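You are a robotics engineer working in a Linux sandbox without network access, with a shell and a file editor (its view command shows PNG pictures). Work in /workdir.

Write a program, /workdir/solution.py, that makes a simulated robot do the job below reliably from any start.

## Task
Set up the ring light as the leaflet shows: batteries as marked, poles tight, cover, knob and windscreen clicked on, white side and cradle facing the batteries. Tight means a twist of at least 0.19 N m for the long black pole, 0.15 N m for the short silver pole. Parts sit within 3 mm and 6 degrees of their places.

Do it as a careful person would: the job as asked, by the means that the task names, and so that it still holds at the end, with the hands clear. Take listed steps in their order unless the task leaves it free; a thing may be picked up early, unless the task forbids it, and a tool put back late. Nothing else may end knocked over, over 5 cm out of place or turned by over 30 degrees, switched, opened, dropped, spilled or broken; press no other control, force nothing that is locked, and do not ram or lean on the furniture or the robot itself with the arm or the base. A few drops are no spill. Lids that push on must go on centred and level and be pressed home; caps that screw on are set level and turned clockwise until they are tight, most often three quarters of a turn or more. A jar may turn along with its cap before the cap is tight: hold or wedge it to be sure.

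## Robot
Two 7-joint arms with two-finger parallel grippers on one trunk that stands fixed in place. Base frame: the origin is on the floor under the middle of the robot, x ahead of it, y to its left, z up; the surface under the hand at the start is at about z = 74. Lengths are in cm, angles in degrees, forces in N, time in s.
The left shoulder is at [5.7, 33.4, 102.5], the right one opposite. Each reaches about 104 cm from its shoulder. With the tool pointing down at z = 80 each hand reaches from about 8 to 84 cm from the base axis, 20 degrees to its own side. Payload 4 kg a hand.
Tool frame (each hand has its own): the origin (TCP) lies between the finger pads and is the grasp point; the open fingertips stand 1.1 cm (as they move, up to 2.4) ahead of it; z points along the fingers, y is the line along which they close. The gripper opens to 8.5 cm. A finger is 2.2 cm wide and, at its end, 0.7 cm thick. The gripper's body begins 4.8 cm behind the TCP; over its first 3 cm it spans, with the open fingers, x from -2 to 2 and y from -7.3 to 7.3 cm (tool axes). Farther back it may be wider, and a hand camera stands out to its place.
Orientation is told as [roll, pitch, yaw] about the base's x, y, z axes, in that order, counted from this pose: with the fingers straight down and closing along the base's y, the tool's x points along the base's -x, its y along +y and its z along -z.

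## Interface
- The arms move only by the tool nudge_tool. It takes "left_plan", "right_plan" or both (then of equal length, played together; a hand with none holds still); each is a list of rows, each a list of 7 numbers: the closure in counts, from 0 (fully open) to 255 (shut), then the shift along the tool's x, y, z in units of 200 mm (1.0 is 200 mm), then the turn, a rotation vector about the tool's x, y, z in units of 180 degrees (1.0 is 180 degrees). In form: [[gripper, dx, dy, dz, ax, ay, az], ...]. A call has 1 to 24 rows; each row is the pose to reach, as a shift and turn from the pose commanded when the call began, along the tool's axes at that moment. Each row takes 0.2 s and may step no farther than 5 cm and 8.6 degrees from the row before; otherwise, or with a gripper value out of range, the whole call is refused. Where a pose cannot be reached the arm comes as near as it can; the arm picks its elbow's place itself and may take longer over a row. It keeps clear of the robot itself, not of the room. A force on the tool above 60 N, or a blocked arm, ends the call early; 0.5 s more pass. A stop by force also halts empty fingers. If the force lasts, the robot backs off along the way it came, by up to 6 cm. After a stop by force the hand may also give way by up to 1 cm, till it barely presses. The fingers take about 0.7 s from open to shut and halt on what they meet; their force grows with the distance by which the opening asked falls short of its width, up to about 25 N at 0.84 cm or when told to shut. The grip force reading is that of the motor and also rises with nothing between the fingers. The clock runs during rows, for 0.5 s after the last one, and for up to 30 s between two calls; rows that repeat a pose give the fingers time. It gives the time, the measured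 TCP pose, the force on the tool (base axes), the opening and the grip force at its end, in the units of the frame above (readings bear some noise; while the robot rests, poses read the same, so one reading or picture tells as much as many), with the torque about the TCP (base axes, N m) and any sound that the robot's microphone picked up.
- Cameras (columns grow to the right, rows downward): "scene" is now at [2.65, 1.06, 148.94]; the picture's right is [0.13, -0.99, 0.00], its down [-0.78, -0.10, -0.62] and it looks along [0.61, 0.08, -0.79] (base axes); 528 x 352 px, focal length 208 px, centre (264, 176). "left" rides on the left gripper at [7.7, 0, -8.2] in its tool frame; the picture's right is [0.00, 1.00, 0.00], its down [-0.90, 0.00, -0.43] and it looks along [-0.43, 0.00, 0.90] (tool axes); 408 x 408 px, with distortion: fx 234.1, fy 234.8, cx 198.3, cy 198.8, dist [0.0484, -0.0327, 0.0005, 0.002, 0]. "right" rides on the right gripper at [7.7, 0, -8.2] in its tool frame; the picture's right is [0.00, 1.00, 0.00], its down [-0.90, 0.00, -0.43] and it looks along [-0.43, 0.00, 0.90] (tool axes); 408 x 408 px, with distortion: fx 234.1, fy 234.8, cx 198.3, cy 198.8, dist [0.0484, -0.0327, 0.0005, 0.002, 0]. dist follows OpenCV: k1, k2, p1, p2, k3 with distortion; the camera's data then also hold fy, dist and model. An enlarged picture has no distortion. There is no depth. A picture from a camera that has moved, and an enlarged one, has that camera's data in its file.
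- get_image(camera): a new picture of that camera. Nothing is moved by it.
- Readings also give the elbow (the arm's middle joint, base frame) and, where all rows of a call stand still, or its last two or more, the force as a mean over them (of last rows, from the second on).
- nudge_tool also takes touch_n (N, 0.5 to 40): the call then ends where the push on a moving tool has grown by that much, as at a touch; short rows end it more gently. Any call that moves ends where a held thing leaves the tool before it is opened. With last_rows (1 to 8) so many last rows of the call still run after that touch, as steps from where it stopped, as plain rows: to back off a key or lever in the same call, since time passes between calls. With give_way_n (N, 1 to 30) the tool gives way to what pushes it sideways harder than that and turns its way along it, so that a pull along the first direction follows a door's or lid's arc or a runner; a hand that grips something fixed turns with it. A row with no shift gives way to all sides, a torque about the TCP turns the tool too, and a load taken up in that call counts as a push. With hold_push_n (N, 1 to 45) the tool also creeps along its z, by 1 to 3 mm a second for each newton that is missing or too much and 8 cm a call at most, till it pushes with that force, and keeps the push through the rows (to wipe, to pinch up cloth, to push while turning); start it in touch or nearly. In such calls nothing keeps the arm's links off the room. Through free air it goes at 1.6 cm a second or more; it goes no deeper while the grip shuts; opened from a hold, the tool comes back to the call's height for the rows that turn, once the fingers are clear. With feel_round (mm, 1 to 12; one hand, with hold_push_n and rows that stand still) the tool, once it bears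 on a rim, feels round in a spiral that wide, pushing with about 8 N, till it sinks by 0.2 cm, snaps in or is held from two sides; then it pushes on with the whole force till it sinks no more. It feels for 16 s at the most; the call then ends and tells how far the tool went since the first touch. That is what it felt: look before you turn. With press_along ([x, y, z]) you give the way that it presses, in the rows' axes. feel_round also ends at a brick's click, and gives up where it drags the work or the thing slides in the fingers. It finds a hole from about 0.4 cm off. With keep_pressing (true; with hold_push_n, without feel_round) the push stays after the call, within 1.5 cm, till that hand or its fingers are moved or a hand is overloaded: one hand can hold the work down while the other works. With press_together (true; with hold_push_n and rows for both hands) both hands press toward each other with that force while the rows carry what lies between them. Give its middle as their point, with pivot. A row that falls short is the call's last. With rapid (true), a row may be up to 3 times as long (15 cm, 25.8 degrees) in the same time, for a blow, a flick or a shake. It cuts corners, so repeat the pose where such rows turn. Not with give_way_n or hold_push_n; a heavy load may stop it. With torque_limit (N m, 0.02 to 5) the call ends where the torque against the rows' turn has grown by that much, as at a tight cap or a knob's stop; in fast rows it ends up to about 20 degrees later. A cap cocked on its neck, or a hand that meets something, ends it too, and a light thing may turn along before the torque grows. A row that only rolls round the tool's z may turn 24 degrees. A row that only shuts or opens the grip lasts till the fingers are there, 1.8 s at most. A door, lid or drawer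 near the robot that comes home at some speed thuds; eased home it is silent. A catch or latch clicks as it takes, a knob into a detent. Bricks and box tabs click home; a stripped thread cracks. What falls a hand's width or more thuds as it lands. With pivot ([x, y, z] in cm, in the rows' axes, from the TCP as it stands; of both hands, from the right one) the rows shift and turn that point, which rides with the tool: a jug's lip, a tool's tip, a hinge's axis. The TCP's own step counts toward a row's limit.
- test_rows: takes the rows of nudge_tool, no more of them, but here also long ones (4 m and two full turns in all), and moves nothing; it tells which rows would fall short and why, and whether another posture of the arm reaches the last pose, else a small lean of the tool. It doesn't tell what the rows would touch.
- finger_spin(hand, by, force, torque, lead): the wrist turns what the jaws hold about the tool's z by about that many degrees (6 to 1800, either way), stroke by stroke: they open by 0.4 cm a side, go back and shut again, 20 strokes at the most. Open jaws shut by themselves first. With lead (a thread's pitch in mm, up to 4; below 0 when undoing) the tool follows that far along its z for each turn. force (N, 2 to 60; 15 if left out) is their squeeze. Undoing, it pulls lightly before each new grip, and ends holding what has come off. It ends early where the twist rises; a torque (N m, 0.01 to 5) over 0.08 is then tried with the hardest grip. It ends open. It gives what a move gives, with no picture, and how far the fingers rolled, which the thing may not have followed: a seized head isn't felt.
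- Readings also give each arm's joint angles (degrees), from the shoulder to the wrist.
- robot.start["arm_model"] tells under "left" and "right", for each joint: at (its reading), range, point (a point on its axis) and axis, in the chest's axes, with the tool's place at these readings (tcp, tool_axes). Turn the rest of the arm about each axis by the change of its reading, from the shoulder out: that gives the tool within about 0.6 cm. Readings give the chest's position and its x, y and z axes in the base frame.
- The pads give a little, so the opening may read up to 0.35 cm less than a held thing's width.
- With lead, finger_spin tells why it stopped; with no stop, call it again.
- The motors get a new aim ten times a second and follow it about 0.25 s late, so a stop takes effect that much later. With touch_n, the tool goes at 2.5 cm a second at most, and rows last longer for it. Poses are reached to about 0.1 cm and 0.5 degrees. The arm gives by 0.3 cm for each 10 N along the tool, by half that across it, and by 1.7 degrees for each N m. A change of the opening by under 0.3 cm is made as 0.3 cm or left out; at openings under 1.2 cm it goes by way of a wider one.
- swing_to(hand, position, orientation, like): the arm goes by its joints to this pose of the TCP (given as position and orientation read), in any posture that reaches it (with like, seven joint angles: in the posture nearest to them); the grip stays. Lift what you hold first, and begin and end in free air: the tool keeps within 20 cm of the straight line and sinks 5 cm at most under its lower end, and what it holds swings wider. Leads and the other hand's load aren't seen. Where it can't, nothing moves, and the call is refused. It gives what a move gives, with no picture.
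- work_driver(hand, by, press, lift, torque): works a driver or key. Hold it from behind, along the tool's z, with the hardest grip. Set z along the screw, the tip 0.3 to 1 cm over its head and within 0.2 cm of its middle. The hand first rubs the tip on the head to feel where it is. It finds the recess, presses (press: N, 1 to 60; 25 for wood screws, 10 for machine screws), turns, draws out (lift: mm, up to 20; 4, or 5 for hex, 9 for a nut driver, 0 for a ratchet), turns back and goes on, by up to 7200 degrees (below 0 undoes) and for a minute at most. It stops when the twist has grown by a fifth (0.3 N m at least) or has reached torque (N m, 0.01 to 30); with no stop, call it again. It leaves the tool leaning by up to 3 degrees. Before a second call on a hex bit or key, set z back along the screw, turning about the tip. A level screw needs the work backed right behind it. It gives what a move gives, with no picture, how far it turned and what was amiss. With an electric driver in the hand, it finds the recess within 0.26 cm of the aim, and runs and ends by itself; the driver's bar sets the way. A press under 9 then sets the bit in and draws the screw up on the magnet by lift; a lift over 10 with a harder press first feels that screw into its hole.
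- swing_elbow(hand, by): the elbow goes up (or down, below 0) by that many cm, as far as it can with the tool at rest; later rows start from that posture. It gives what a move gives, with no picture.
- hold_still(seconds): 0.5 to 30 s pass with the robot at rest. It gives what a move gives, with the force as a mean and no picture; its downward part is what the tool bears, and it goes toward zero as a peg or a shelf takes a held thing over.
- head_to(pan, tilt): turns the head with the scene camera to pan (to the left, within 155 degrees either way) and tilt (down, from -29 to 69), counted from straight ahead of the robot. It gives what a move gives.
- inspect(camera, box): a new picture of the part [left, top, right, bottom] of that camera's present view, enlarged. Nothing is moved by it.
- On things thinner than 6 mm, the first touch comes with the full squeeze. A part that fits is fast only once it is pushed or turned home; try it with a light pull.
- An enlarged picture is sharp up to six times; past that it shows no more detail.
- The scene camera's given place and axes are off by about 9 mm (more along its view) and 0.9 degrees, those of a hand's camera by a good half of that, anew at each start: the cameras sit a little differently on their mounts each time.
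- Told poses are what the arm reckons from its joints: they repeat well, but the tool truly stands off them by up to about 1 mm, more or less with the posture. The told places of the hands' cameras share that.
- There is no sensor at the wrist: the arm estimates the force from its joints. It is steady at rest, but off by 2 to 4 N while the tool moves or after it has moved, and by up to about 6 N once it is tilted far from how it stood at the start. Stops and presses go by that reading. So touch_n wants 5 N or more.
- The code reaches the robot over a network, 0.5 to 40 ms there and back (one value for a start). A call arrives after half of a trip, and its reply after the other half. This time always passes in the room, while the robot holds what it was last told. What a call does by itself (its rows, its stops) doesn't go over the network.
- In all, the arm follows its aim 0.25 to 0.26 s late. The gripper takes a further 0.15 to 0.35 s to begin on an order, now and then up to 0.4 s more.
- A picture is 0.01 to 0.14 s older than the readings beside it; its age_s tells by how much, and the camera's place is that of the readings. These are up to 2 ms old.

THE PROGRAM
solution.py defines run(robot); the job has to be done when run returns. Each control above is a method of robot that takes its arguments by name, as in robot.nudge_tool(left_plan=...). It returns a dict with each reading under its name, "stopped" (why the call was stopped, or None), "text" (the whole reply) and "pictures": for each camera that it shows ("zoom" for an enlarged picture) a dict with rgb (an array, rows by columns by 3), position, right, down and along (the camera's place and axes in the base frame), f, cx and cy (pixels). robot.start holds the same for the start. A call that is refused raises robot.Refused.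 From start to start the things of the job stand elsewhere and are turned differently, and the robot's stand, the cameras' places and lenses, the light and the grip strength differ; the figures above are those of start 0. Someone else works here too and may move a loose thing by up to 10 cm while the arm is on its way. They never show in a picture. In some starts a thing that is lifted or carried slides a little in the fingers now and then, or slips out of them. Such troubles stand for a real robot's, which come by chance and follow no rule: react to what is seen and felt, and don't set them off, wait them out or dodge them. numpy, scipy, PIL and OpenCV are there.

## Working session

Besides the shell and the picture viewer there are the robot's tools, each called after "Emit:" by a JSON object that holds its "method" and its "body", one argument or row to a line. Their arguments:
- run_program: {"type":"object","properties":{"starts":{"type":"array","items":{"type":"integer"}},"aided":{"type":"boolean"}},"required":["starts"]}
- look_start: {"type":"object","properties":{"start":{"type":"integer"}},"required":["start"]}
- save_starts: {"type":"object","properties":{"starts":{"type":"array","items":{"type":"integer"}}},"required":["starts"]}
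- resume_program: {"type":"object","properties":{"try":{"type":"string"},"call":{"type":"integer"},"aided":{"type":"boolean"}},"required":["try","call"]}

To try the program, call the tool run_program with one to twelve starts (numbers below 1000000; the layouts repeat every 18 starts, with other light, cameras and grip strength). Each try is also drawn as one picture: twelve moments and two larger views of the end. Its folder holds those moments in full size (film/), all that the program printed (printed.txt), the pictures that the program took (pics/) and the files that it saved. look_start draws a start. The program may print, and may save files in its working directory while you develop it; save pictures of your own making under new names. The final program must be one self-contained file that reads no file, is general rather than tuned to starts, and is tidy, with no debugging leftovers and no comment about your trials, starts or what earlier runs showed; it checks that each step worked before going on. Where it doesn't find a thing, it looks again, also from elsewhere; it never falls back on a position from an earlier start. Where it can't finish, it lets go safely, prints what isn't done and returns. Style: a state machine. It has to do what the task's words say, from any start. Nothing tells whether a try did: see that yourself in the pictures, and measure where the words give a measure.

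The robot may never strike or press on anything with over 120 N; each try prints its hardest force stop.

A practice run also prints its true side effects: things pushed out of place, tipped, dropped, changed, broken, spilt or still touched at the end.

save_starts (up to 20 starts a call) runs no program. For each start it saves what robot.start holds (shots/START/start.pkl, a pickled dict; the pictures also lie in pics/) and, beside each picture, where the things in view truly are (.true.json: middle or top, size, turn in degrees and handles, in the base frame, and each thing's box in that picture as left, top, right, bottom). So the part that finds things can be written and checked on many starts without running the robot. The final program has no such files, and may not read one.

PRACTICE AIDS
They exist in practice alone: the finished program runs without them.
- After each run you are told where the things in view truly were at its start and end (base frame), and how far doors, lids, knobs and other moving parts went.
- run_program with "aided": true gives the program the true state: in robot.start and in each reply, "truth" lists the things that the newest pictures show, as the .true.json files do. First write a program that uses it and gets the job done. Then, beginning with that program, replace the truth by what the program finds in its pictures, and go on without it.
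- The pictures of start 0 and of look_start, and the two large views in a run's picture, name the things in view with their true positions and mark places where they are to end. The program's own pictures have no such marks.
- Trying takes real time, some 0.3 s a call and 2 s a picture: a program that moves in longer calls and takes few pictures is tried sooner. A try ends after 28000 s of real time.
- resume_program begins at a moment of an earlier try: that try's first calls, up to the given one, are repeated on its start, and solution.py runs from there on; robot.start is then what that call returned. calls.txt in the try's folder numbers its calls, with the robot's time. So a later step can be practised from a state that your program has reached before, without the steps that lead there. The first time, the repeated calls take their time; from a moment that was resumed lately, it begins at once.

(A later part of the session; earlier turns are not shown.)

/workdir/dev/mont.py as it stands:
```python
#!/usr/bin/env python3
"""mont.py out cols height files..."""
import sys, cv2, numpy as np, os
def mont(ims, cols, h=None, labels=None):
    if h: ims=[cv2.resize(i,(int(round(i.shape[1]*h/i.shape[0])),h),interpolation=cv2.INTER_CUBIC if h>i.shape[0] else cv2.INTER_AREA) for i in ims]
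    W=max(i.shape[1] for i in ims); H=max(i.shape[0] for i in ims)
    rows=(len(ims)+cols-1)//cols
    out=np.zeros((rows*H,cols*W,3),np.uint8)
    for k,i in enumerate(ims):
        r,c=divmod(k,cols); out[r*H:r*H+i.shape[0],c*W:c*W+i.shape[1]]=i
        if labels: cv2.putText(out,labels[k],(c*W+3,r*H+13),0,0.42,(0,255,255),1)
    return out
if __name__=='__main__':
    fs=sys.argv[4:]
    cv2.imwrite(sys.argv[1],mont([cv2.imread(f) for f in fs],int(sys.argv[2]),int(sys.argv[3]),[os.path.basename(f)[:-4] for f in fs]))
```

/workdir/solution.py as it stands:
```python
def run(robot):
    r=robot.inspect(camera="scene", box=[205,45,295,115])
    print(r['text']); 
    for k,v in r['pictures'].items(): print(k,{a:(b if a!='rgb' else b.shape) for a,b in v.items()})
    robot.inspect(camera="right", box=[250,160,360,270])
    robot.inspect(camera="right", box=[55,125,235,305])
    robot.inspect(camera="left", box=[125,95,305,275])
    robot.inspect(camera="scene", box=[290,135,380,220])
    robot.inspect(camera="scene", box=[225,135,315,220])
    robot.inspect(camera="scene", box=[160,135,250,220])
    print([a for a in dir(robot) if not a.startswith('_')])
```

View /workdir/v/a.png

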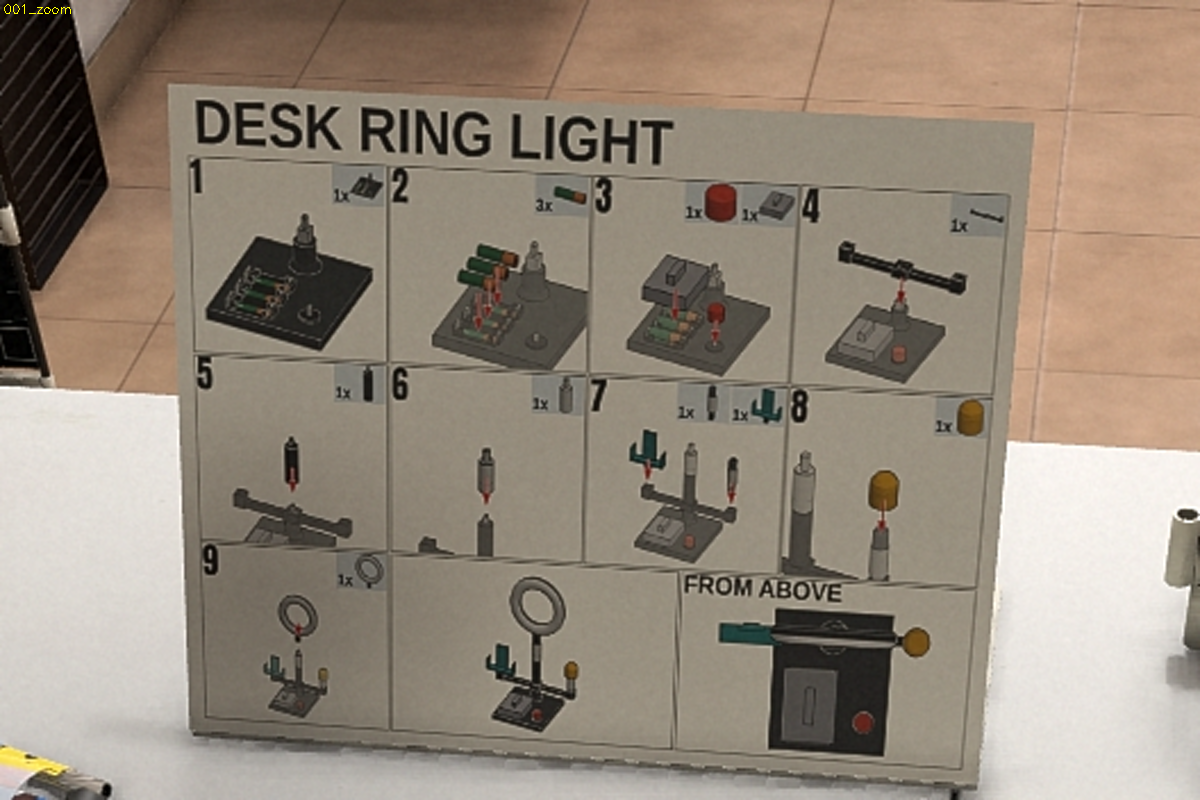

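View /workdir/v/b.png

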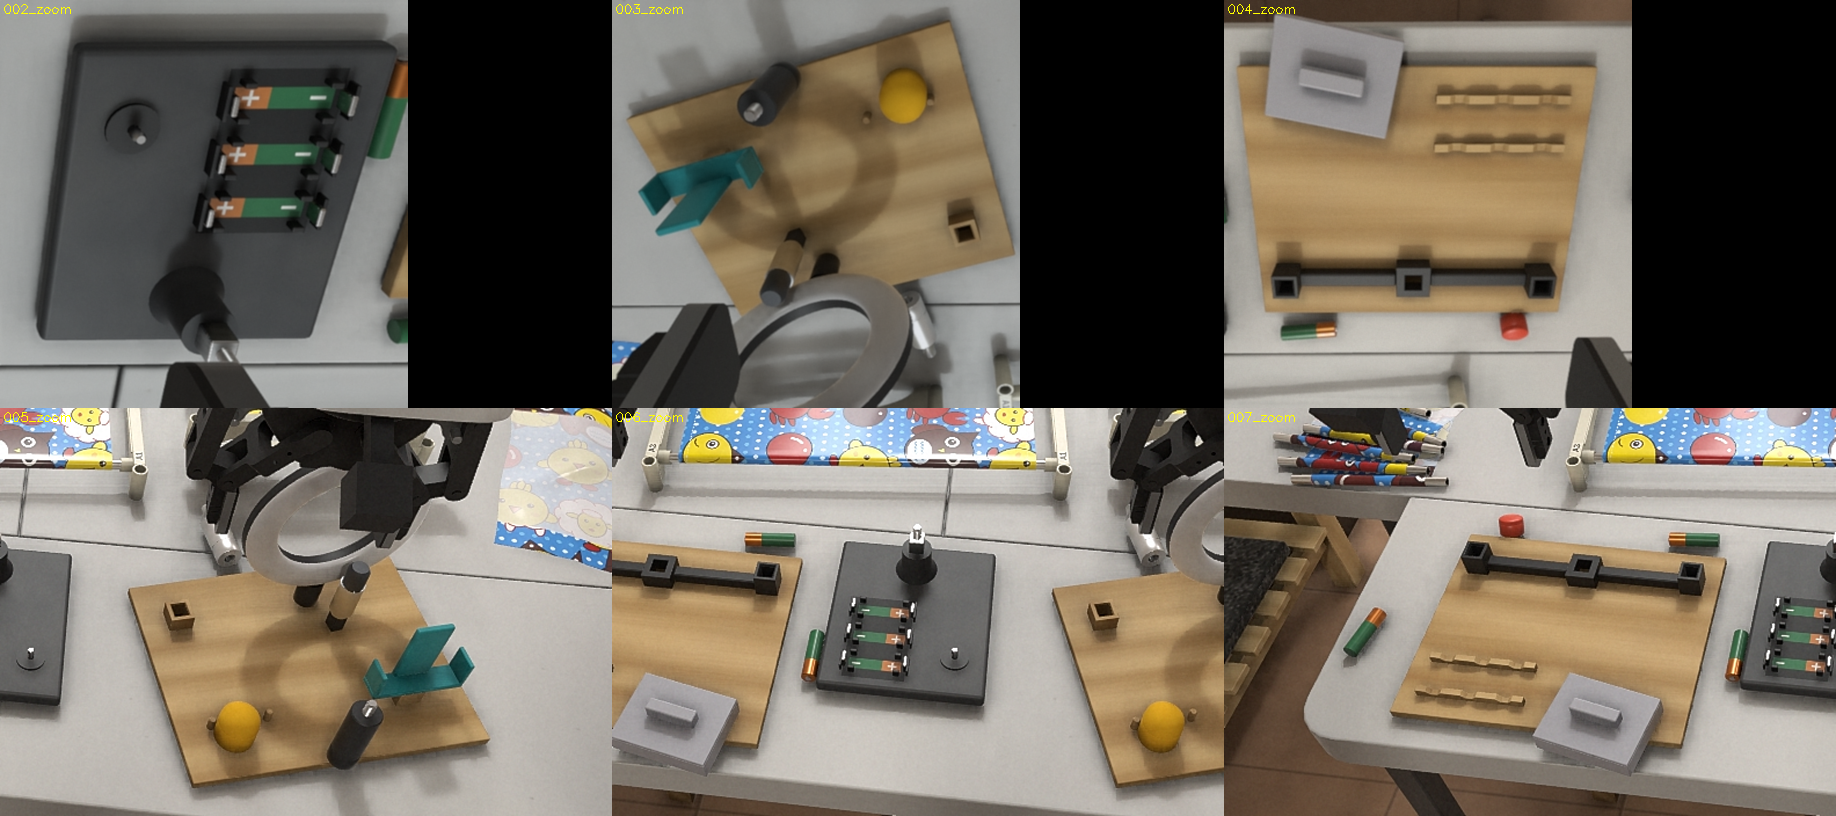

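```bash
cd /workdir; cat > dev/lib0.py <<'EOF'
import time, os, pickle
import numpy as np, cv2
from scipy.spatial.transform import Rotation as Rot
R0=np.diag([-1.,1.,-1.])
def rpy(a): return Rot.from_euler('xyz',a,degrees=True).as_matrix()@R0
class B:
    def __init__(s,robot):
        s.r=robot; s.last=robot.start; s.grip={'left':0,'right':0}
    def pose(s,h): return np.array(s.last[h+'_position'],float), rpy(s.last[h+'_orientation'])
    def move(s,goals,**kw):
        while True:
            n=1; d={}
            for h,(p,R) in goals.items():
                p0,Ra=s.pose(h)
                dp=Ra.T@(np.array(p)-p0); rv=Rot.from_matrix(Ra.T@R).as_rotvec(degrees=True)
                d[h]=(dp,rv); n=max(n,int(np.ceil(max(np.linalg.norm(dp)/4.5,np.linalg.norm(rv)/8))))
            m=min(n,24)
            pl={h+'_plan':[[s.grip[h],*map(float,dp*k/n/20),*map(float,rv*k/n/180)] for k in range(1,m+1)] for h,(dp,rv) in d.items()}
            s.last=s.r.nudge_tool(**pl,**kw)
            if m==n or s.last['stopped']: return s.last
EOF
cat dev/lib0.py - > solution.py <<'EOF'
def run(robot):
    b=B(robot)
    t=time.time()
    print(os.getcwd(), os.cpu_count())
    r=b.move({'left':([40,55,115],rpy([0,0,0])),'right':([40,-50,115],rpy([0,0,0]))})
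    print(time.time()-t, r['text'], list(r['pictures']), list(r)); t=time.time()
    r=robot.head_to(pan=3,tilt=45)
    print(time.time()-t, list(r['pictures'])); t=time.time()
    r=robot.inspect(camera="scene", box=[214,60,314,150])
    print(time.time()-t, r['text'], list(r)); t=time.time()
    robot.inspect(camera="scene", box=[134,150,284,250])
    robot.inspect(camera="scene", box=[244,150,394,250])
EOF
```

```text
(no output)
```

Emit:
{"method": "run_program", "body": {
  "starts": [0,1,2,3,4,5,6,7,8]
}}

```text
start 0: the program ran to its end; ended at 5 s after 5 calls; force stops 0; side effects: none; picture: runs/004_start0/film.png
truly, at the start (base frame, cm): ring light foot middle [58.5, 7.0, 77.8], turned -90.0 degrees; crossbar middle [60.6, 31.3, 76.3], turned -90.0 degrees; small light ring middle [64.3, -22.5, 84.4], turned -74.0 degrees; phone cradle middle [54.2, -30.1, 79.6], turned -74.0 degrees; microphone middle [61.3, -24.8, 79.3], turned 111.0 degrees; battery middle [53.5, 15.3, 74.7], turned -180.0 degrees; battery middle [52.0, 50.1, 74.7], turned -11.0 degrees; battery middle [66.8, 21.9, 74.7], turned 95.0 degrees; battery cover middle [44.2, 25.5, 76.7], turned 168.0 degrees; dimmer knob middle [66.1, 40.4, 75.4], turned -6.0 degrees; long black pole middle [47.5, -24.2, 79.3], turned 108.0 degrees; short silver pole middle [71.7, -14.6, 75.3], turned -72.0 degrees; foam windscreen middle [48.5, -15.3, 77.0], turned 147.0 degrees; battery parts board middle [54.1, 31.3, 74.9], turned -90.0 degrees; ring parts board middle [57.2, -21.4, 75.5], turned -74.0 degrees
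truly, at the end (base frame, cm): ring light foot middle [58.5, 7.0, 77.8], turned -90.0 degrees; crossbar middle [60.6, 31.3, 76.3], turned -90.0 degrees; small light ring middle [64.3, -22.5, 84.4], turned -74.0 degrees; phone cradle middle [54.2, -30.1, 79.6], turned -74.0 degrees; microphone middle [61.3, -24.8, 79.3], turned 111.0 degrees; battery middle [53.5, 15.3, 74.7], turned -180.0 degrees; battery middle [52.0, 50.1, 74.7], turned -11.0 degrees; battery middle [66.8, 21.9, 74.7], turned 95.0 degrees; battery cover middle [44.2, 25.5, 76.7], turned 168.0 degrees; dimmer knob middle [66.1, 40.4, 75.4], turned -6.0 degrees; long black pole middle [47.5, -24.2, 79.3], turned 108.0 degrees; short silver pole middle [71.7, -14.6, 75.3], turned -72.0 degrees; foam windscreen middle [48.5, -15.3, 77.0], turned 147.0 degrees
/workdir/runs/004_start0 2
1.676077127456665 t: 3.6
left_position: [39.96, 55.01, 115.0]
left_orientation: [-0.1, -0.1, 0.0]
left_contact_force: [0.3, -1.4, -1.7]
left_ft_torque: [0.25, -0.03, -0.06]
left_opening: 8.52
left_grasp_force: 0.0
left_joint angles: [-77.7, 37.7, -94.9, 71.6, 39.6, 107.4, 175.5]
left_elbow: [10.2, 57.9, 136.19]
right_position: [40.07, -49.91, 115.02]
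right_orientation: [0.0, -0.1, -0.1]
right_contact_force: [-1.3, 0.4, -1.4]
right_ft_torque: [0.06, -0.22, 0.03]
right_opening: 8.52
right_grasp_force: 0.1
right_joint angles: [-76.9, 29.8, -88.6, 75.8, 30.4, 101.6, 175.1]
right_elbow: [9.48, -53.11, 139.3]
left joints allow a turn about the tool's z of: [10.0, -360.0]
right joints allow a turn about the tool's z of: [360.0, -20.0]
chest position: [0.01, -0.01, 102.47]
chest axes: [[1.0, 0.0, 0.0], [0.0, 1.0, 0.0], [0.0, 0.0, 1.0]]
head pan, tilt: [7.3, 51.9] [] ['stopped', 'text', 't', 'left_position', 'left_orientation', 'left_contact_force', 'left_ft_torque', 'left_opening', 'left_grasp_force', 'left_joint angles', 'left_elbow', 'right_position', 'right_orientation', 'right_contact_force', 'right_ft_torque', 'right_opening', 'right_grasp_force', 'right_joint angles', 'right_elbow', "left joints allow a turn about the tool's z of", "right joints allow a turn about the tool's z of", 'chest position', 'chest axes', 'head pan, tilt', 'pictures']
0.49400925636291504 []
1.8494195938110352 3.91 times; it has an f, cx and cy of its own ['stopped', 'text', '3.91 times; it has an f, cx and cy of its own', 'pictures']

start 1: the program ran to its end; ended at 5 s after 5 calls; force stops 0; side effects: none; picture: runs/004_start1/film.png
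truly, at the start (base frame, cm): ring light foot middle [58.5, 2.0, 77.8], turned -90.0 degrees; crossbar middle [64.1, 28.6, 76.3], turned -87.0 degrees; small light ring middle [62.5, -23.9, 84.4], turned -89.0 degrees; phone cradle middle [50.8, -28.7, 79.6], turned -89.0 degrees; microphone middle [68.2, -30.2, 78.2], turned -109.0 degrees; battery middle [69.5, 39.4, 74.7], turned -94.0 degrees; battery middle [52.5, 40.4, 75.8], turned 174.0 degrees; battery middle [45.5, 40.7, 75.5], turned 168.0 degrees; battery cover middle [55.5, 18.8, 76.7], turned 32.0 degrees; dimmer knob middle [58.0, 29.3, 76.0], turned -7.0 degrees; long black pole middle [59.5, -40.9, 75.2], turned -3.0 degrees; short silver pole middle [57.5, -14.7, 78.6], turned 34.0 degrees; foam windscreen middle [55.7, -23.3, 77.0], turned 51.0 degrees; battery parts board middle [57.6, 28.3, 74.9], turned -87.0 degrees; ring parts board middle [56.0, -21.1, 75.5], turned -89.0 degrees
truly, at the end (base frame, cm): ring light foot middle [58.5, 2.0, 77.8], turned -90.0 degrees; crossbar middle [64.1, 28.6, 76.3], turned -87.0 degrees; small light ring middle [62.5, -23.9, 84.4], turned -89.0 degrees; phone cradle middle [50.8, -28.7, 79.6], turned -89.0 degrees; microphone middle [68.2, -30.2, 78.2], turned -109.0 degrees; battery middle [69.5, 39.4, 74.7], turned -94.0 degrees; battery middle [52.5, 40.4, 75.8], turned 174.0 degrees; battery middle [45.5, 40.7, 75.5], turned 168.0 degrees; battery cover middle [55.5, 18.8, 76.7], turned 32.0 degrees; dimmer knob middle [58.0, 29.3, 76.0], turned -7.0 degrees; long black pole middle [59.5, -40.9, 75.2], turned -3.0 degrees; short silver pole middle [57.5, -14.7, 78.6], turned 34.0 degrees; foam windscreen middle [55.7, -23.3, 77.0], turned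 51.0 degrees
/workdir/runs/004_start1 2
1.7070574760437012 t: 3.5
left_position: [39.94, 55.03, 115.03]
left_orientation: [0.0, 0.0, -0.1]
left_contact_force: [0.5, 0.2, -1.0]
left_ft_torque: [-0.11, -0.05, 0.03]
left_opening: 8.51
left_grasp_force: 0.0
left_joint angles: [-76.4, 41.6, -101.0, 71.5, 44.3, 110.9, 171.2]
left_elbow: [11.21, 59.99, 134.4]
right_position: [40.01, -49.91, 114.97]
right_orientation: [0.0, 0.0, 0.0]
right_contact_force: [-0.9, -1.4, -0.3]
right_ft_torque: [0.35, 0.08, -0.15]
right_opening: 8.51
right_grasp_force: 0.0
right_joint angles: [-77.1, 29.7, -88.6, 76.0, 30.3, 101.5, 175.3]
right_elbow: [9.39, -52.98, 139.29]
left joints allow a turn about the tool's z of: [10.0, -360.0]
right joints allow a turn about the tool's z of: [360.0, -20.0]
chest position: [-0.01, 0.01, 102.48]
chest axes: [[1.0, 0.0, 0.0], [0.0, 1.0, 0.0], [0.0, 0.0, 1.0]]
head pan, tilt: [5.0, 41.7] [] ['stopped', 'text', 't', 'left_position', 'left_orientation', 'left_contact_force', 'left_ft_torque', 'left_opening', 'left_grasp_force', 'left_joint angles', 'left_elbow', 'right_position', 'right_orientation', 'right_contact_force', 'right_ft_torque', 'right_opening', 'right_grasp_force', 'right_joint angles', 'right_elbow', "left joints allow a turn about the tool's z of", "right joints allow a turn about the tool's z of", 'chest position', 'chest axes', 'head pan, tilt', 'pictures']
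0.44289493560791016 []
0.6307549476623535 3.91 times; it has an f, cx and cy of its own ['stopped', 'text', '3.91 times; it has an f, cx and cy of its own', 'pictures']

start 2: the program ran to its end; ended at 5 s after 5 calls; force stops 0; side effects: none; picture: runs/004_start2/film.png
truly, at the start (base frame, cm): ring light foot middle [58.5, 7.0, 77.8], turned -90.0 degrees; crossbar middle [60.4, 32.3, 76.3], turned -87.0 degrees; small light ring middle [63.0, -23.9, 84.4], turned -93.0 degrees; phone cradle middle [51.1, -27.9, 79.6], turned -93.0 degrees; microphone middle [58.8, -8.0, 79.3], turned 39.0 degrees; battery middle [69.0, 27.8, 74.7], turned -82.0 degrees; battery middle [54.6, 44.2, 75.8], turned -91.0 degrees; battery middle [47.2, 34.7, 76.2], turned 3.0 degrees; battery cover middle [49.8, 26.7, 76.7], turned -131.0 degrees; dimmer knob middle [54.4, 16.8, 75.2], turned 16.0 degrees; short silver pole middle [46.6, -24.6, 78.6], turned -5.0 degrees; foam windscreen middle [49.9, -7.8, 77.0], turned 162.0 degrees; battery parts board middle [53.9, 31.9, 74.9], turned -87.0 degrees; ring parts board middle [56.7, -20.6, 75.5], turned -93.0 degrees; A-marked shoe rack shelf middle [86.5, 15.5, 75.9], turned 5.0 degrees
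truly, at the end (base frame, cm): ring light foot middle [58.5, 7.0, 77.8], turned -90.0 degrees; crossbar middle [60.4, 32.3, 76.3], turned -87.0 degrees; small light ring middle [63.0, -23.9, 84.4], turned -93.0 degrees; phone cradle middle [51.1, -27.9, 79.6], turned -93.0 degrees; microphone middle [58.8, -8.0, 79.3], turned 39.0 degrees; battery middle [69.0, 27.8, 74.7], turned -82.0 degrees; battery middle [54.6, 44.2, 75.8], turned -91.0 degrees; battery middle [47.2, 34.7, 76.2], turned 3.0 degrees; battery cover middle [49.8, 26.7, 76.7], turned -131.0 degrees; dimmer knob middle [54.4, 16.8, 75.2], turned 16.0 degrees; long black pole middle [73.9, -19.6, 75.3], turned 84.0 degrees; short silver pole middle [46.6, -24.6, 78.6], turned -5.0 degrees; foam windscreen middle [49.9, -7.8, 77.0], turned 162.0 degrees
/workdir/runs/004_start2 2
1.5682833194732666 t: 3.4
left_position: [39.95, 55.02, 115.0]
left_orientation: [0.0, 0.0, 0.0]
left_contact_force: [0.3, 0.4, -0.3]
left_ft_torque: [-0.08, 0.22, -0.09]
left_opening: 8.51
left_grasp_force: 0.0
left_joint angles: [-77.6, 37.8, -95.0, 71.6, 39.8, 107.5, 175.3]
left_elbow: [10.2, 58.0, 136.09]
right_position: [40.02, -49.93, 115.07]
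right_orientation: [0.2, 0.0, 0.0]
right_contact_force: [-0.5, -1.3, -0.3]
right_ft_torque: [0.11, -0.04, -0.08]
right_opening: 8.51
right_grasp_force: 0.0
right_joint angles: [-76.9, 29.7, -88.5, 75.7, 30.2, 101.7, 175.4]
right_elbow: [9.5, -53.09, 139.3]
left joints allow a turn about the tool's z of: [10.0, -360.0]
right joints allow a turn about the tool's z of: [360.0, -20.0]
chest position: [0.02, -0.01, 102.51]
chest axes: [[1.0, 0.0, 0.0], [0.0, 1.0, 0.0], [0.0, 0.0, 1.0]]
head pan, tilt: [11.8, 58.7] [] ['stopped', 'text', 't', 'left_position', 'left_orientation', 'left_contact_force', 'left_ft_torque', 'left_opening', 'left_grasp_force', 'left_joint angles', 'left_elbow', 'right_position', 'right_orientation', 'right_contact_force', 'right_ft_torque', 'right_opening', 'right_grasp_force', 'right_joint angles', 'right_elbow', "left joints allow a turn about the tool's z of", "right joints allow a turn about the tool's z of", 'chest position', 'chest axes', 'head pan, tilt', 'pictures']
0.4434084892272949 []
0.4701416492462158 3.91 times; it has an f, cx and cy of its own ['stopped', 'text', '3.91 times; it has an f, cx and cy of its own', 'pictures']

start 3: the program ran to its end; ended at 4 s after 5 calls; force stops 0; side effects: none; picture: runs/004_start3/film.png
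truly, at the start (base frame, cm): ring light foot middle [63.5, -3.0, 77.8], turned -90.0 degrees; crossbar middle [69.8, 22.6, 76.3], turned -86.0 degrees; small light ring middle [68.6, -30.4, 84.4], turned -81.0 degrees; phone cradle middle [57.6, -36.7, 79.6], turned -81.0 degrees; microphone middle [62.9, -17.5, 79.3], turned 156.0 degrees; battery middle [63.8, 23.2, 75.8], turned 78.0 degrees; battery middle [49.7, 32.0, 74.7], turned 108.0 degrees; battery middle [54.5, 22.1, 75.8], turned -165.0 degrees; battery cover middle [60.2, 13.8, 76.7], turned -55.0 degrees; dimmer knob middle [57.2, 36.0, 75.4], turned -114.0 degrees; long black pole middle [50.0, -19.6, 79.3], turned 13.0 degrees; short silver pole middle [56.5, -20.3, 78.6], turned 40.0 degrees; foam windscreen middle [63.8, -40.5, 77.0], turned -89.0 degrees; battery parts board middle [63.3, 22.2, 74.9], turned -86.0 degrees; ring parts board middle [61.7, -28.4, 75.5], turned -81.0 degrees; side panel tube middle [76.2, 47.7, 74.5], turned -85.0 degrees
truly, at the end (base frame, cm): ring light foot middle [63.5, -3.0, 77.8], turned -90.0 degrees; crossbar middle [69.8, 22.6, 76.3], turned -86.0 degrees; small light ring middle [68.6, -30.4, 84.4], turned -81.0 degrees; phone cradle middle [57.6, -36.7, 79.6], turned -81.0 degrees; microphone middle [62.9, -17.5, 79.3], turned 156.0 degrees; battery middle [63.8, 23.2, 75.8], turned 78.0 degrees; battery middle [49.7, 32.0, 74.7], turned 108.0 degrees; battery middle [54.5, 22.1, 75.8], turned -165.0 degrees; battery cover middle [60.2, 13.8, 76.7], turned -55.0 degrees; dimmer knob middle [57.2, 36.0, 75.4], turned -114.0 degrees; long black pole middle [50.0, -19.6, 79.3], turned 13.0 degrees; short silver pole middle [56.5, -20.3, 78.6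], turned 40.0 degrees; foam windscreen middle [63.8, -40.5, 77.0], turned -89.0 degrees
/workdir/runs/004_start3 2
1.7030513286590576 t: 3.2
left_position: [40.03, 54.95, 115.03]
left_orientation: [0.0, 0.0, 0.0]
left_contact_force: [0.4, 1.6, -0.8]
left_ft_torque: [0.13, 0.08, 0.39]
left_opening: 8.53
left_grasp_force: 0.1
left_joint angles: [-77.4, 37.8, -94.9, 71.5, 39.8, 107.5, 175.3]
left_elbow: [10.29, 57.89, 136.1]
right_position: [40.02, -49.98, 115.0]
right_orientation: [0.0, -0.1, 0.0]
right_contact_force: [1.1, -1.5, 1.9]
right_ft_torque: [0.17, 0.11, 0.01]
right_opening: 8.53
right_grasp_force: 0.2
right_joint angles: [-77.1, 30.3, -89.7, 75.9, 31.1, 101.9, 174.6]
right_elbow: [9.49, -53.4, 139.11]
left joints allow a turn about the tool's z of: [10.0, -360.0]
right joints allow a turn about the tool's z of: [360.0, -20.0]
chest position: [-0.01, 0.02, 102.49]
chest axes: [[1.0, 0.0, 0.0], [0.0, 1.0, 0.0], [0.0, 0.0, 1.0]]
head pan, tilt: [1.9, 50.6] [] ['stopped', 'text', 't', 'left_position', 'left_orientation', 'left_contact_force', 'left_ft_torque', 'left_opening', 'left_grasp_force', 'left_joint angles', 'left_elbow', 'right_position', 'right_orientation', 'right_contact_force', 'right_ft_torque', 'right_opening', 'right_grasp_force', 'right_joint angles', 'right_elbow', "left joints allow a turn about the tool's z of", "right joints allow a turn about the tool's z of", 'chest position', 'chest axes', 'head pan, tilt', 'pictures']
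0.5980098247528076 []
0.5183894634246826 3.91 times; it has an f, cx and cy of its own ['stopped', 'text', '3.91 times; it has an f, cx and cy of its own', 'pictures']

start 4: the program ran to its end; ended at 5 s after 5 calls; force stops 0; side effects: none; picture: runs/004_start4/film.png
truly, at the start (base frame, cm): ring light foot middle [58.5, -3.0, 77.8], turned -90.0 degrees; crossbar middle [62.5, 21.5, 76.3], turned -90.0 degrees; small light ring middle [61.7, -28.9, 84.4], turned -92.0 degrees; phone cradle middle [49.8, -33.1, 79.6], turned -92.0 degrees; microphone middle [59.0, -43.7, 75.1], turned 172.0 degrees; battery middle [49.1, 37.6, 74.7], turned -160.0 degrees; battery middle [49.5, 27.8, 76.2], turned 0.0 degrees; battery middle [44.8, 19.9, 75.5], turned -10.0 degrees; battery cover middle [48.9, 11.0, 76.7], turned 163.0 degrees; dimmer knob middle [58.1, 26.8, 76.0], turned -58.0 degrees; long black pole middle [56.4, -34.7, 79.3], turned -169.0 degrees; short silver pole middle [69.2, -31.0, 75.2], turned -89.0 degrees; foam windscreen middle [55.8, -19.1, 77.0], turned 107.0 degrees; battery parts board middle [56.0, 21.5, 74.9], turned -90.0 degrees; ring parts board middle [55.3, -25.8, 75.5], turned -92.0 degrees
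truly, at the end (base frame, cm): ring light foot middle [58.5, -3.0, 77.8], turned -90.0 degrees; crossbar middle [62.5, 21.5, 76.3], turned -90.0 degrees; small light ring middle [61.7, -28.9, 84.4], turned -92.0 degrees; phone cradle middle [49.8, -33.1, 79.6], turned -92.0 degrees; microphone middle [59.0, -43.7, 75.1], turned 172.0 degrees; battery middle [49.1, 37.6, 74.7], turned -160.0 degrees; battery middle [49.5, 27.8, 76.2], turned 0.0 degrees; battery middle [44.8, 19.9, 75.5], turned -10.0 degrees; battery cover middle [48.9, 11.0, 76.7], turned 163.0 degrees; dimmer knob middle [58.1, 26.8, 76.0], turned -58.0 degrees; long black pole middle [56.4, -34.7, 79.3], turned -169.0 degrees; short silver pole middle [69.2, -31.0, 75.2], turned -89.0 degrees; foam windscreen middle [55.8, -19.1, 77.0], turned 107.0 degrees
/workdir/runs/004_start4 2
1.5978126525878906 t: 3.4
left_position: [40.06, 54.98, 115.0]
left_orientation: [0.1, 0.1, -0.1]
left_contact_force: [-1.0, -1.3, 1.1]
left_ft_torque: [0.19, -0.14, -0.13]
left_opening: 8.51
left_grasp_force: 0.0
left_joint angles: [-77.2, 37.8, -94.7, 71.4, 39.8, 107.6, 175.4]
left_elbow: [10.39, 57.93, 136.1]
right_position: [39.98, -49.9, 114.98]
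right_orientation: [0.0, -0.1, -0.1]
right_contact_force: [1.2, 0.9, 1.0]
right_ft_torque: [-0.16, 0.31, -0.02]
right_opening: 8.51
right_grasp_force: 0.1
right_joint angles: [-77.2, 29.6, -88.7, 76.1, 30.3, 101.3, 175.2]
right_elbow: [9.39, -52.98, 139.39]
left joints allow a turn about the tool's z of: [10.0, -360.0]
right joints allow a turn about the tool's z of: [360.0, -20.0]
chest position: [-0.01, 0.0, 102.5]
chest axes: [[1.0, 0.0, 0.0], [0.0, 1.0, 0.0], [0.0, 0.0, 1.0]]
head pan, tilt: [-6.3, 52.1] [] ['stopped', 'text', 't', 'left_position', 'left_orientation', 'left_contact_force', 'left_ft_torque', 'left_opening', 'left_grasp_force', 'left_joint angles', 'left_elbow', 'right_position', 'right_orientation', 'right_contact_force', 'right_ft_torque', 'right_opening', 'right_grasp_force', 'right_joint angles', 'right_elbow', "left joints allow a turn about the tool's z of", "right joints allow a turn about the tool's z of", 'chest position', 'chest axes', 'head pan, tilt', 'pictures']
0.411724328994751 []
1.2975857257843018 3.91 times; it has an f, cx and cy of its own ['stopped', 'text', '3.91 times; it has an f, cx and cy of its own', 'pictures']

start 5: the program ran to its end; ended at 4 s after 5 calls; force stops 0; side effects: none; picture: runs/004_start5/film.png
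truly, at the start (base frame, cm): ring light foot middle [63.5, 12.0, 77.8], turned -90.0 degrees; crossbar middle [67.9, 44.8, 76.3], turned 81.0 degrees; small light ring middle [65.8, -16.8, 84.4], turned -92.0 degrees; phone cradle middle [53.9, -20.9, 79.6], turned -92.0 degrees; microphone middle [71.0, -8.1, 78.2], turned 89.0 degrees; battery middle [52.5, 37.1, 75.8], turned -174.0 degrees; battery middle [58.4, 50.9, 75.3], turned 117.0 degrees; battery middle [59.1, 39.8, 75.8], turned -90.0 degrees; battery cover middle [51.3, 25.7, 76.5], turned 105.0 degrees; dimmer knob middle [64.3, 29.2, 76.0], turned -73.0 degrees; long black pole middle [51.4, -0.9, 79.3], turned -11.0 degrees; short silver pole middle [58.8, 3.8, 76.7], turned -13.0 degrees; foam windscreen middle [75.0, -11.6, 75.7], turned -143.0 degrees; ring parts board middle [59.5, -13.6, 75.5], turned -92.0 degrees; battery parts board middle [61.0, 36.5, 74.9], turned -90.0 degrees
truly, at the end (base frame, cm): ring light foot middle [63.5, 12.0, 77.8], turned -90.0 degrees; crossbar middle [67.9, 44.8, 76.3], turned 81.0 degrees; small light ring middle [65.8, -16.8, 84.4], turned -92.0 degrees; phone cradle middle [53.9, -20.9, 79.6], turned -92.0 degrees; microphone middle [71.0, -8.1, 78.2], turned 89.0 degrees; battery middle [52.5, 37.1, 75.8], turned -174.0 degrees; battery middle [58.4, 50.9, 75.3], turned 117.0 degrees; battery middle [59.1, 39.8, 75.8], turned -90.0 degrees; battery cover middle [51.3, 25.7, 76.5], turned 105.0 degrees; dimmer knob middle [64.3, 29.2, 76.0], turned -73.0 degrees; long black pole middle [51.4, -0.9, 79.3], turned -11.0 degrees; short silver pole middle [58.8, 3.8, 76.7], turned -13.0 degrees; foam windscreen middle [75.0, -11.6, 75.7], turned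 -143.0 degrees
/workdir/runs/004_start5 2
1.6524975299835205 t: 2.8
left_position: [39.94, 54.99, 115.06]
left_orientation: [-0.2, -0.3, -0.1]
left_contact_force: [-0.5, -2.2, 0.6]
left_ft_torque: [0.11, -0.11, -0.14]
left_opening: 8.5
left_grasp_force: 0.1
left_joint angles: [-0.8, 14.2, 44.9, 74.3, -10.4, 95.3, -136.1]
left_elbow: [16.8, 33.9, 143.21]
right_position: [39.99, -50.06, 115.02]
right_orientation: [0.2, -0.1, 0.0]
right_contact_force: [-0.6, 0.7, 0.9]
right_ft_torque: [-0.12, -0.04, -0.03]
right_opening: 8.5
right_grasp_force: 0.0
right_joint angles: [-77.3, 29.9, -88.8, 75.8, 30.3, 101.6, 175.5]
right_elbow: [9.29, -53.19, 139.31]
left joints allow a turn about the tool's z of: [320.0, -40.0]
right joints allow a turn about the tool's z of: [360.0, -20.0]
chest position: [0.01, -0.03, 102.48]
chest axes: [[1.0, -0.0001, 0.0], [0.0001, 1.0, 0.0], [0.0, 0.0, 1.0]]
head pan, tilt: [9.2, 50.7] [] ['stopped', 'text', 't', 'left_position', 'left_orientation', 'left_contact_force', 'left_ft_torque', 'left_opening', 'left_grasp_force', 'left_joint angles', 'left_elbow', 'right_position', 'right_orientation', 'right_contact_force', 'right_ft_torque', 'right_opening', 'right_grasp_force', 'right_joint angles', 'right_elbow', "left joints allow a turn about the tool's z of", "right joints allow a turn about the tool's z of", 'chest position', 'chest axes', 'head pan, tilt', 'pictures']
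0.4940454959869385 []
0.6435830593109131 3.91 times; it has an f, cx and cy of its own ['stopped', 'text', '3.91 times; it has an f, cx and cy of its own', 'pictures']

start 6: the program ran to its end; ended at 5 s after 5 calls; force stops 0; side effects: none; picture: runs/004_start6/film.png
truly, at the start (base frame, cm): ring light foot middle [67.2, 12.4, 77.8], turned -74.0 degrees; crossbar middle [74.0, 36.7, 76.3], turned -92.0 degrees; small light ring middle [70.9, -15.2, 84.4], turned -89.0 degrees; phone cradle middle [59.2, -19.9, 79.6], turned -89.0 degrees; microphone middle [55.0, -20.2, 79.3], turned 20.0 degrees; battery middle [56.3, 50.8, 74.7], turned -103.0 degrees; battery middle [67.9, 35.8, 75.8], turned 104.0 degrees; battery middle [60.4, 56.1, 74.7], turned -145.0 degrees; battery cover middle [59.1, 29.7, 76.7], turned 26.0 degrees; dimmer knob middle [56.0, 39.7, 75.4], turned 69.0 degrees; long black pole middle [67.0, -15.3, 79.3], turned -1.0 degrees; short silver pole middle [78.9, -20.4, 75.3], turned 106.0 degrees; foam windscreen middle [65.4, -8.5, 77.0], turned -82.0 degrees; ring parts board middle [64.4, -12.3, 75.5], turned -89.0 degrees; battery parts board middle [67.5, 36.9, 74.9], turned -92.0 degrees
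truly, at the end (base frame, cm): ring light foot middle [67.2, 12.4, 77.8], turned -74.0 degrees; crossbar middle [74.0, 36.7, 76.3], turned -92.0 degrees; small light ring middle [70.9, -15.2, 84.4], turned -89.0 degrees; phone cradle middle [59.2, -19.9, 79.6], turned -89.0 degrees; microphone middle [55.0, -20.2, 79.3], turned 20.0 degrees; battery middle [56.3, 50.8, 74.7], turned -103.0 degrees; battery middle [67.9, 35.8, 75.8], turned 104.0 degrees; battery middle [60.4, 56.1, 74.7], turned -145.0 degrees; battery cover middle [59.1, 29.7, 76.7], turned 26.0 degrees; dimmer knob middle [56.0, 39.7, 75.4], turned 69.0 degrees; long black pole middle [67.0, -15.3, 79.3], turned -1.0 degrees; short silver pole middle [78.9, -20.4, 75.3], turned 106.0 degrees; foam windscreen middle [65.4, -8.5, 77.0], turned -82.0 degrees
/workdir/runs/004_start6 2
1.7530262470245361 t: 3.6
left_position: [39.97, 55.0, 115.0]
left_orientation: [0.0, 0.0, 0.0]
left_contact_force: [1.0, 0.5, -0.5]
left_ft_torque: [-0.12, 0.12, 0.02]
left_opening: 8.52
left_grasp_force: 0.0
left_joint angles: [-77.6, 37.7, -94.9, 71.6, 39.7, 107.4, 175.4]
left_elbow: [10.2, 57.91, 136.21]
right_position: [40.08, -49.93, 114.86]
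right_orientation: [0.0, 0.0, 0.0]
right_contact_force: [0.5, 0.6, 1.6]
right_ft_torque: [-0.06, 0.33, -0.13]
right_opening: 8.52
right_grasp_force: 0.1
right_joint angles: [-76.9, 29.8, -88.6, 76.1, 30.5, 101.4, 175.2]
right_elbow: [9.51, -53.11, 139.3]
left joints allow a turn about the tool's z of: [10.0, -360.0]
right joints allow a turn about the tool's z of: [360.0, -20.0]
chest position: [0.01, -0.0, 102.47]
chest axes: [[1.0, 0.0, 0.0], [0.0, 1.0, 0.0], [0.0, 0.0, 1.0]]
head pan, tilt: [14.5, 51.5] [] ['stopped', 'text', 't', 'left_position', 'left_orientation', 'left_contact_force', 'left_ft_torque', 'left_opening', 'left_grasp_force', 'left_joint angles', 'left_elbow', 'right_position', 'right_orientation', 'right_contact_force', 'right_ft_torque', 'right_opening', 'right_grasp_force', 'right_joint angles', 'right_elbow', "left joints allow a turn about the tool's z of", "right joints allow a turn about the tool's z of", 'chest position', 'chest axes', 'head pan, tilt', 'pictures']
0.42314672470092773 []
1.0253221988677979 3.91 times; it has an f, cx and cy of its own ['stopped', 'text', '3.91 times; it has an f, cx and cy of its own', 'pictures']

start 7: the program ran to its end; ended at 4 s after 5 calls; force stops 0; side effects: none; picture: runs/004_start7/film.png
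truly, at the start (base frame, cm): ring light foot middle [58.5, -8.0, 77.8], turned -90.0 degrees; crossbar middle [64.9, 16.1, 76.3], turned -92.0 degrees; small light ring middle [61.7, -34.1, 84.4], turned -82.0 degrees; phone cradle middle [50.6, -40.2, 79.6], turned -82.0 degrees; microphone middle [68.6, -23.7, 75.4], turned 103.0 degrees; battery middle [55.3, 27.8, 75.8], turned -75.0 degrees; battery middle [60.4, 23.8, 75.8], turned -88.0 degrees; battery middle [57.6, 20.0, 75.8], turned 59.0 degrees; battery cover middle [56.2, 6.1, 76.7], turned 179.0 degrees; dimmer knob middle [60.5, 30.7, 75.3], turned 30.0 degrees; long black pole middle [56.6, -31.7, 79.3], turned 115.0 degrees; short silver pole middle [55.8, -42.7, 78.6], turned 122.0 degrees; foam windscreen middle [44.6, -28.7, 77.0], turned -110.0 degrees; ring parts board middle [54.9, -32.0, 75.5], turned -82.0 degrees; battery parts board middle [58.4, 16.4, 74.9], turned -92.0 degrees
truly, at the end (base frame, cm): ring light foot middle [58.5, -8.0, 77.8], turned -90.0 degrees; crossbar middle [64.9, 16.1, 76.3], turned -92.0 degrees; small light ring middle [61.7, -34.1, 84.4], turned -82.0 degrees; phone cradle middle [50.6, -40.2, 79.6], turned -82.0 degrees; microphone middle [68.6, -23.7, 75.4], turned 103.0 degrees; battery middle [55.3, 27.8, 75.8], turned -75.0 degrees; battery middle [60.4, 23.8, 75.8], turned -88.0 degrees; battery middle [57.6, 20.0, 75.8], turned 59.0 degrees; battery cover middle [56.2, 6.1, 76.7], turned 179.0 degrees; dimmer knob middle [60.5, 30.7, 75.3], turned 30.0 degrees; long black pole middle [56.6, -31.7, 79.3], turned 115.0 degrees; short silver pole middle [55.8, -42.7, 78.6], turned 122.0 degrees; foam windscreen middle [44.6, -28.7, 77.0], turned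 -110.0 degrees
/workdir/runs/004_start7 2
1.6034574508666992 t: 3.0
left_position: [40.0, 55.1, 115.04]
left_orientation: [-0.4, -0.3, 0.0]
left_contact_force: [1.4, -0.3, 0.0]
left_ft_torque: [0.08, 0.22, 0.04]
left_opening: 8.5
left_grasp_force: 0.1
left_joint angles: [-77.8, 38.0, -95.2, 71.3, 39.7, 107.4, 175.5]
left_elbow: [10.19, 58.08, 135.99]
right_position: [39.98, -50.03, 115.02]
right_orientation: [0.2, -0.2, -0.1]
right_contact_force: [0.3, -1.6, 0.1]
right_ft_torque: [0.38, 0.06, 0.17]
right_opening: 8.5
right_grasp_force: 0.2
right_joint angles: [-77.3, 31.2, -91.1, 75.9, 31.9, 102.4, 173.7]
right_elbow: [9.51, -53.99, 138.8]
left joints allow a turn about the tool's z of: [10.0, -360.0]
right joints allow a turn about the tool's z of: [360.0, -20.0]
chest position: [-0.01, -0.01, 102.46]
chest axes: [[1.0, 0.0, -0.0001], [0.0, 1.0, 0.0001], [0.0001, -0.0001, 1.0]]
head pan, tilt: [-7.7, 49.8] [] ['stopped', 'text', 't', 'left_position', 'left_orientation', 'left_contact_force', 'left_ft_torque', 'left_opening', 'left_grasp_force', 'left_joint angles', 'left_elbow', 'right_position', 'right_orientation', 'right_contact_force', 'right_ft_torque', 'right_opening', 'right_grasp_force', 'right_joint angles', 'right_elbow', "left joints allow a turn about the tool's z of", "right joints allow a turn about the tool's z of", 'chest position', 'chest axes', 'head pan, tilt', 'pictures']
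0.4349710941314697 []
0.7195563316345215 3.91 times; it has an f, cx and cy of its own ['stopped', 'text', '3.91 times; it has an f, cx and cy of its own', 'pictures']

start 8: the program ran to its end; ended at 4 s after 5 calls; force stops 0; side effects: none; picture: runs/004_start8/film.png
truly, at the start (base frame, cm): ring light foot middle [65.6, 5.4, 77.8], turned 89.0 degrees; crossbar middle [76.1, 29.5, 76.3], turned -92.0 degrees; small light ring middle [73.1, -23.6, 84.4], turned -93.0 degrees; phone cradle middle [61.1, -27.5, 79.6], turned -93.0 degrees; microphone middle [81.7, -20.4, 75.0], turned 84.0 degrees; battery middle [64.3, 44.8, 74.7], turned 154.0 degrees; battery middle [63.4, 32.9, 75.8], turned 72.0 degrees; battery middle [71.1, 38.4, 75.8], turned -61.0 degrees; battery cover middle [65.0, 21.3, 76.7], turned 130.0 degrees; dimmer knob middle [58.4, 43.2, 74.9], turned 66.0 degrees; long black pole middle [65.6, -30.3, 79.3], turned -113.0 degrees; short silver pole middle [68.7, -8.3, 78.6], turned 140.0 degrees; foam windscreen middle [68.3, -22.5, 77.0], turned -3.0 degrees; ring parts board middle [66.8, -20.3, 75.5], turned -93.0 degrees; battery parts board middle [69.6, 29.7, 74.9], turned -92.0 degrees
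truly, at the end (base frame, cm): ring light foot middle [65.6, 5.4, 77.8], turned 89.0 degrees; crossbar middle [76.1, 29.5, 76.3], turned -92.0 degrees; small light ring middle [73.1, -23.6, 84.4], turned -93.0 degrees; phone cradle middle [61.1, -27.5, 79.6], turned -93.0 degrees; microphone middle [81.7, -20.4, 75.0], turned 84.0 degrees; battery middle [64.3, 44.8, 74.7], turned 154.0 degrees; battery middle [63.4, 32.9, 75.8], turned 72.0 degrees; battery middle [71.1, 38.4, 75.8], turned -61.0 degrees; battery cover middle [65.0, 21.3, 76.7], turned 130.0 degrees; dimmer knob middle [58.4, 43.2, 74.9], turned 66.0 degrees; long black pole middle [65.6, -30.3, 79.3], turned -113.0 degrees; short silver pole middle [68.7, -8.3, 78.6], turned 140.0 degrees; foam windscreen middle [68.3, -22.5, 77.0], turned -3.0 degrees
/workdir/runs/004_start8 2
1.5838286876678467 t: 3.3
left_position: [39.99, 55.04, 114.97]
left_orientation: [0.0, 0.0, 0.0]
left_contact_force: [1.3, -1.6, 0.4]
left_ft_torque: [0.26, 0.0, 0.0]
left_opening: 8.51
left_grasp_force: 0.0
left_joint angles: [-77.6, 37.7, -94.8, 71.6, 39.7, 107.3, 175.5]
left_elbow: [10.2, 57.89, 136.2]
right_position: [40.07, -49.93, 114.92]
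right_orientation: [0.0, 0.0, -0.1]
right_contact_force: [-1.4, 2.2, 0.0]
right_ft_torque: [-0.36, -0.22, 0.01]
right_opening: 8.51
right_grasp_force: 0.0
right_joint angles: [-76.9, 29.8, -88.5, 75.9, 30.4, 101.5, 175.1]
right_elbow: [9.49, -53.08, 139.3]
left joints allow a turn about the tool's z of: [10.0, -360.0]
right joints allow a turn about the tool's z of: [360.0, -20.0]
chest position: [0.02, 0.01, 102.48]
chest axes: [[1.0, 0.0, 0.0], [0.0, 1.0, 0.0], [0.0, 0.0, 1.0]]
head pan, tilt: [0.4, 47.8] [] ['stopped', 'text', 't', 'left_position', 'left_orientation', 'left_contact_force', 'left_ft_torque', 'left_opening', 'left_grasp_force', 'left_joint angles', 'left_elbow', 'right_position', 'right_orientation', 'right_contact_force', 'right_ft_torque', 'right_opening', 'right_grasp_force', 'right_joint angles', 'right_elbow', "left joints allow a turn about the tool's z of", "right joints allow a turn about the tool's z of", 'chest position', 'chest axes', 'head pan, tilt', 'pictures']
0.5173776149749756 []
0.48148632049560547 3.91 times; it has an f, cx and cy of its own ['stopped', 'text', '3.91 times; it has an f, cx and cy of its own', 'pictures']
```

```bash
cd /workdir; cat dev/lib0.py - > solution.py <<'EOF'
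def run(robot):
    b=B(robot)
    r=b.move({'left':([40,55,115],rpy([0,0,0])),'right':([40,-50,115],rpy([0,0,0]))})
    r=robot.head_to(pan=3,tilt=45)
    r=robot.inspect(camera="scene", box=[214,60,314,150])
    robot.inspect(camera="scene", box=[134,150,284,250])
    robot.inspect(camera="scene", box=[244,150,394,250])
EOF
```

```text
(no output)
```

```bash
cd /workdir; dev/mont.py v/a.png 3 352 runs/004_start?/pics/001_zoom.png; dev/mont.py v/b.png 4 300 runs/004_start[1-8]/pics/00[23]_zoom.png
```

```text
[ WARN:0@0.012] global loadsave.cpp:275 findDecoder imread_('runs/004_start?/pics/001_zoom.png'): can't open/read file: check file path/integrity
Traceback (most recent call last):
  File "/workdir/dev/mont.py", line 15, in <module>
    cv2.imwrite(sys.argv[1],mont([cv2.imread(f) for f in fs],int(sys.argv[2]),int(sys.argv[3]),[os.path.basename(f)[:-4] for f in fs]))
                            ~~~~^^^^^^^^^^^^^^^^^^^^^^^^^^^^^^^^^^^^^^^^^^^^^^^^^^^^^^^^^^^^^^^^^^^^^^^^^^^^^^^^^^^^^^^^^^^^^^^^^^^^^^
  File "/workdir/dev/mont.py", line 5, in mont
    if h: ims=[cv2.resize(i,(int(round(i.shape[1]*h/i.shape[0])),h),interpolation=cv2.INTER_CUBIC if h>i.shape[0] else cv2.INTER_AREA) for i in ims]
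                                       ^^^^^^^
AttributeError: 'NoneType' object has no attribute 'shape'
```

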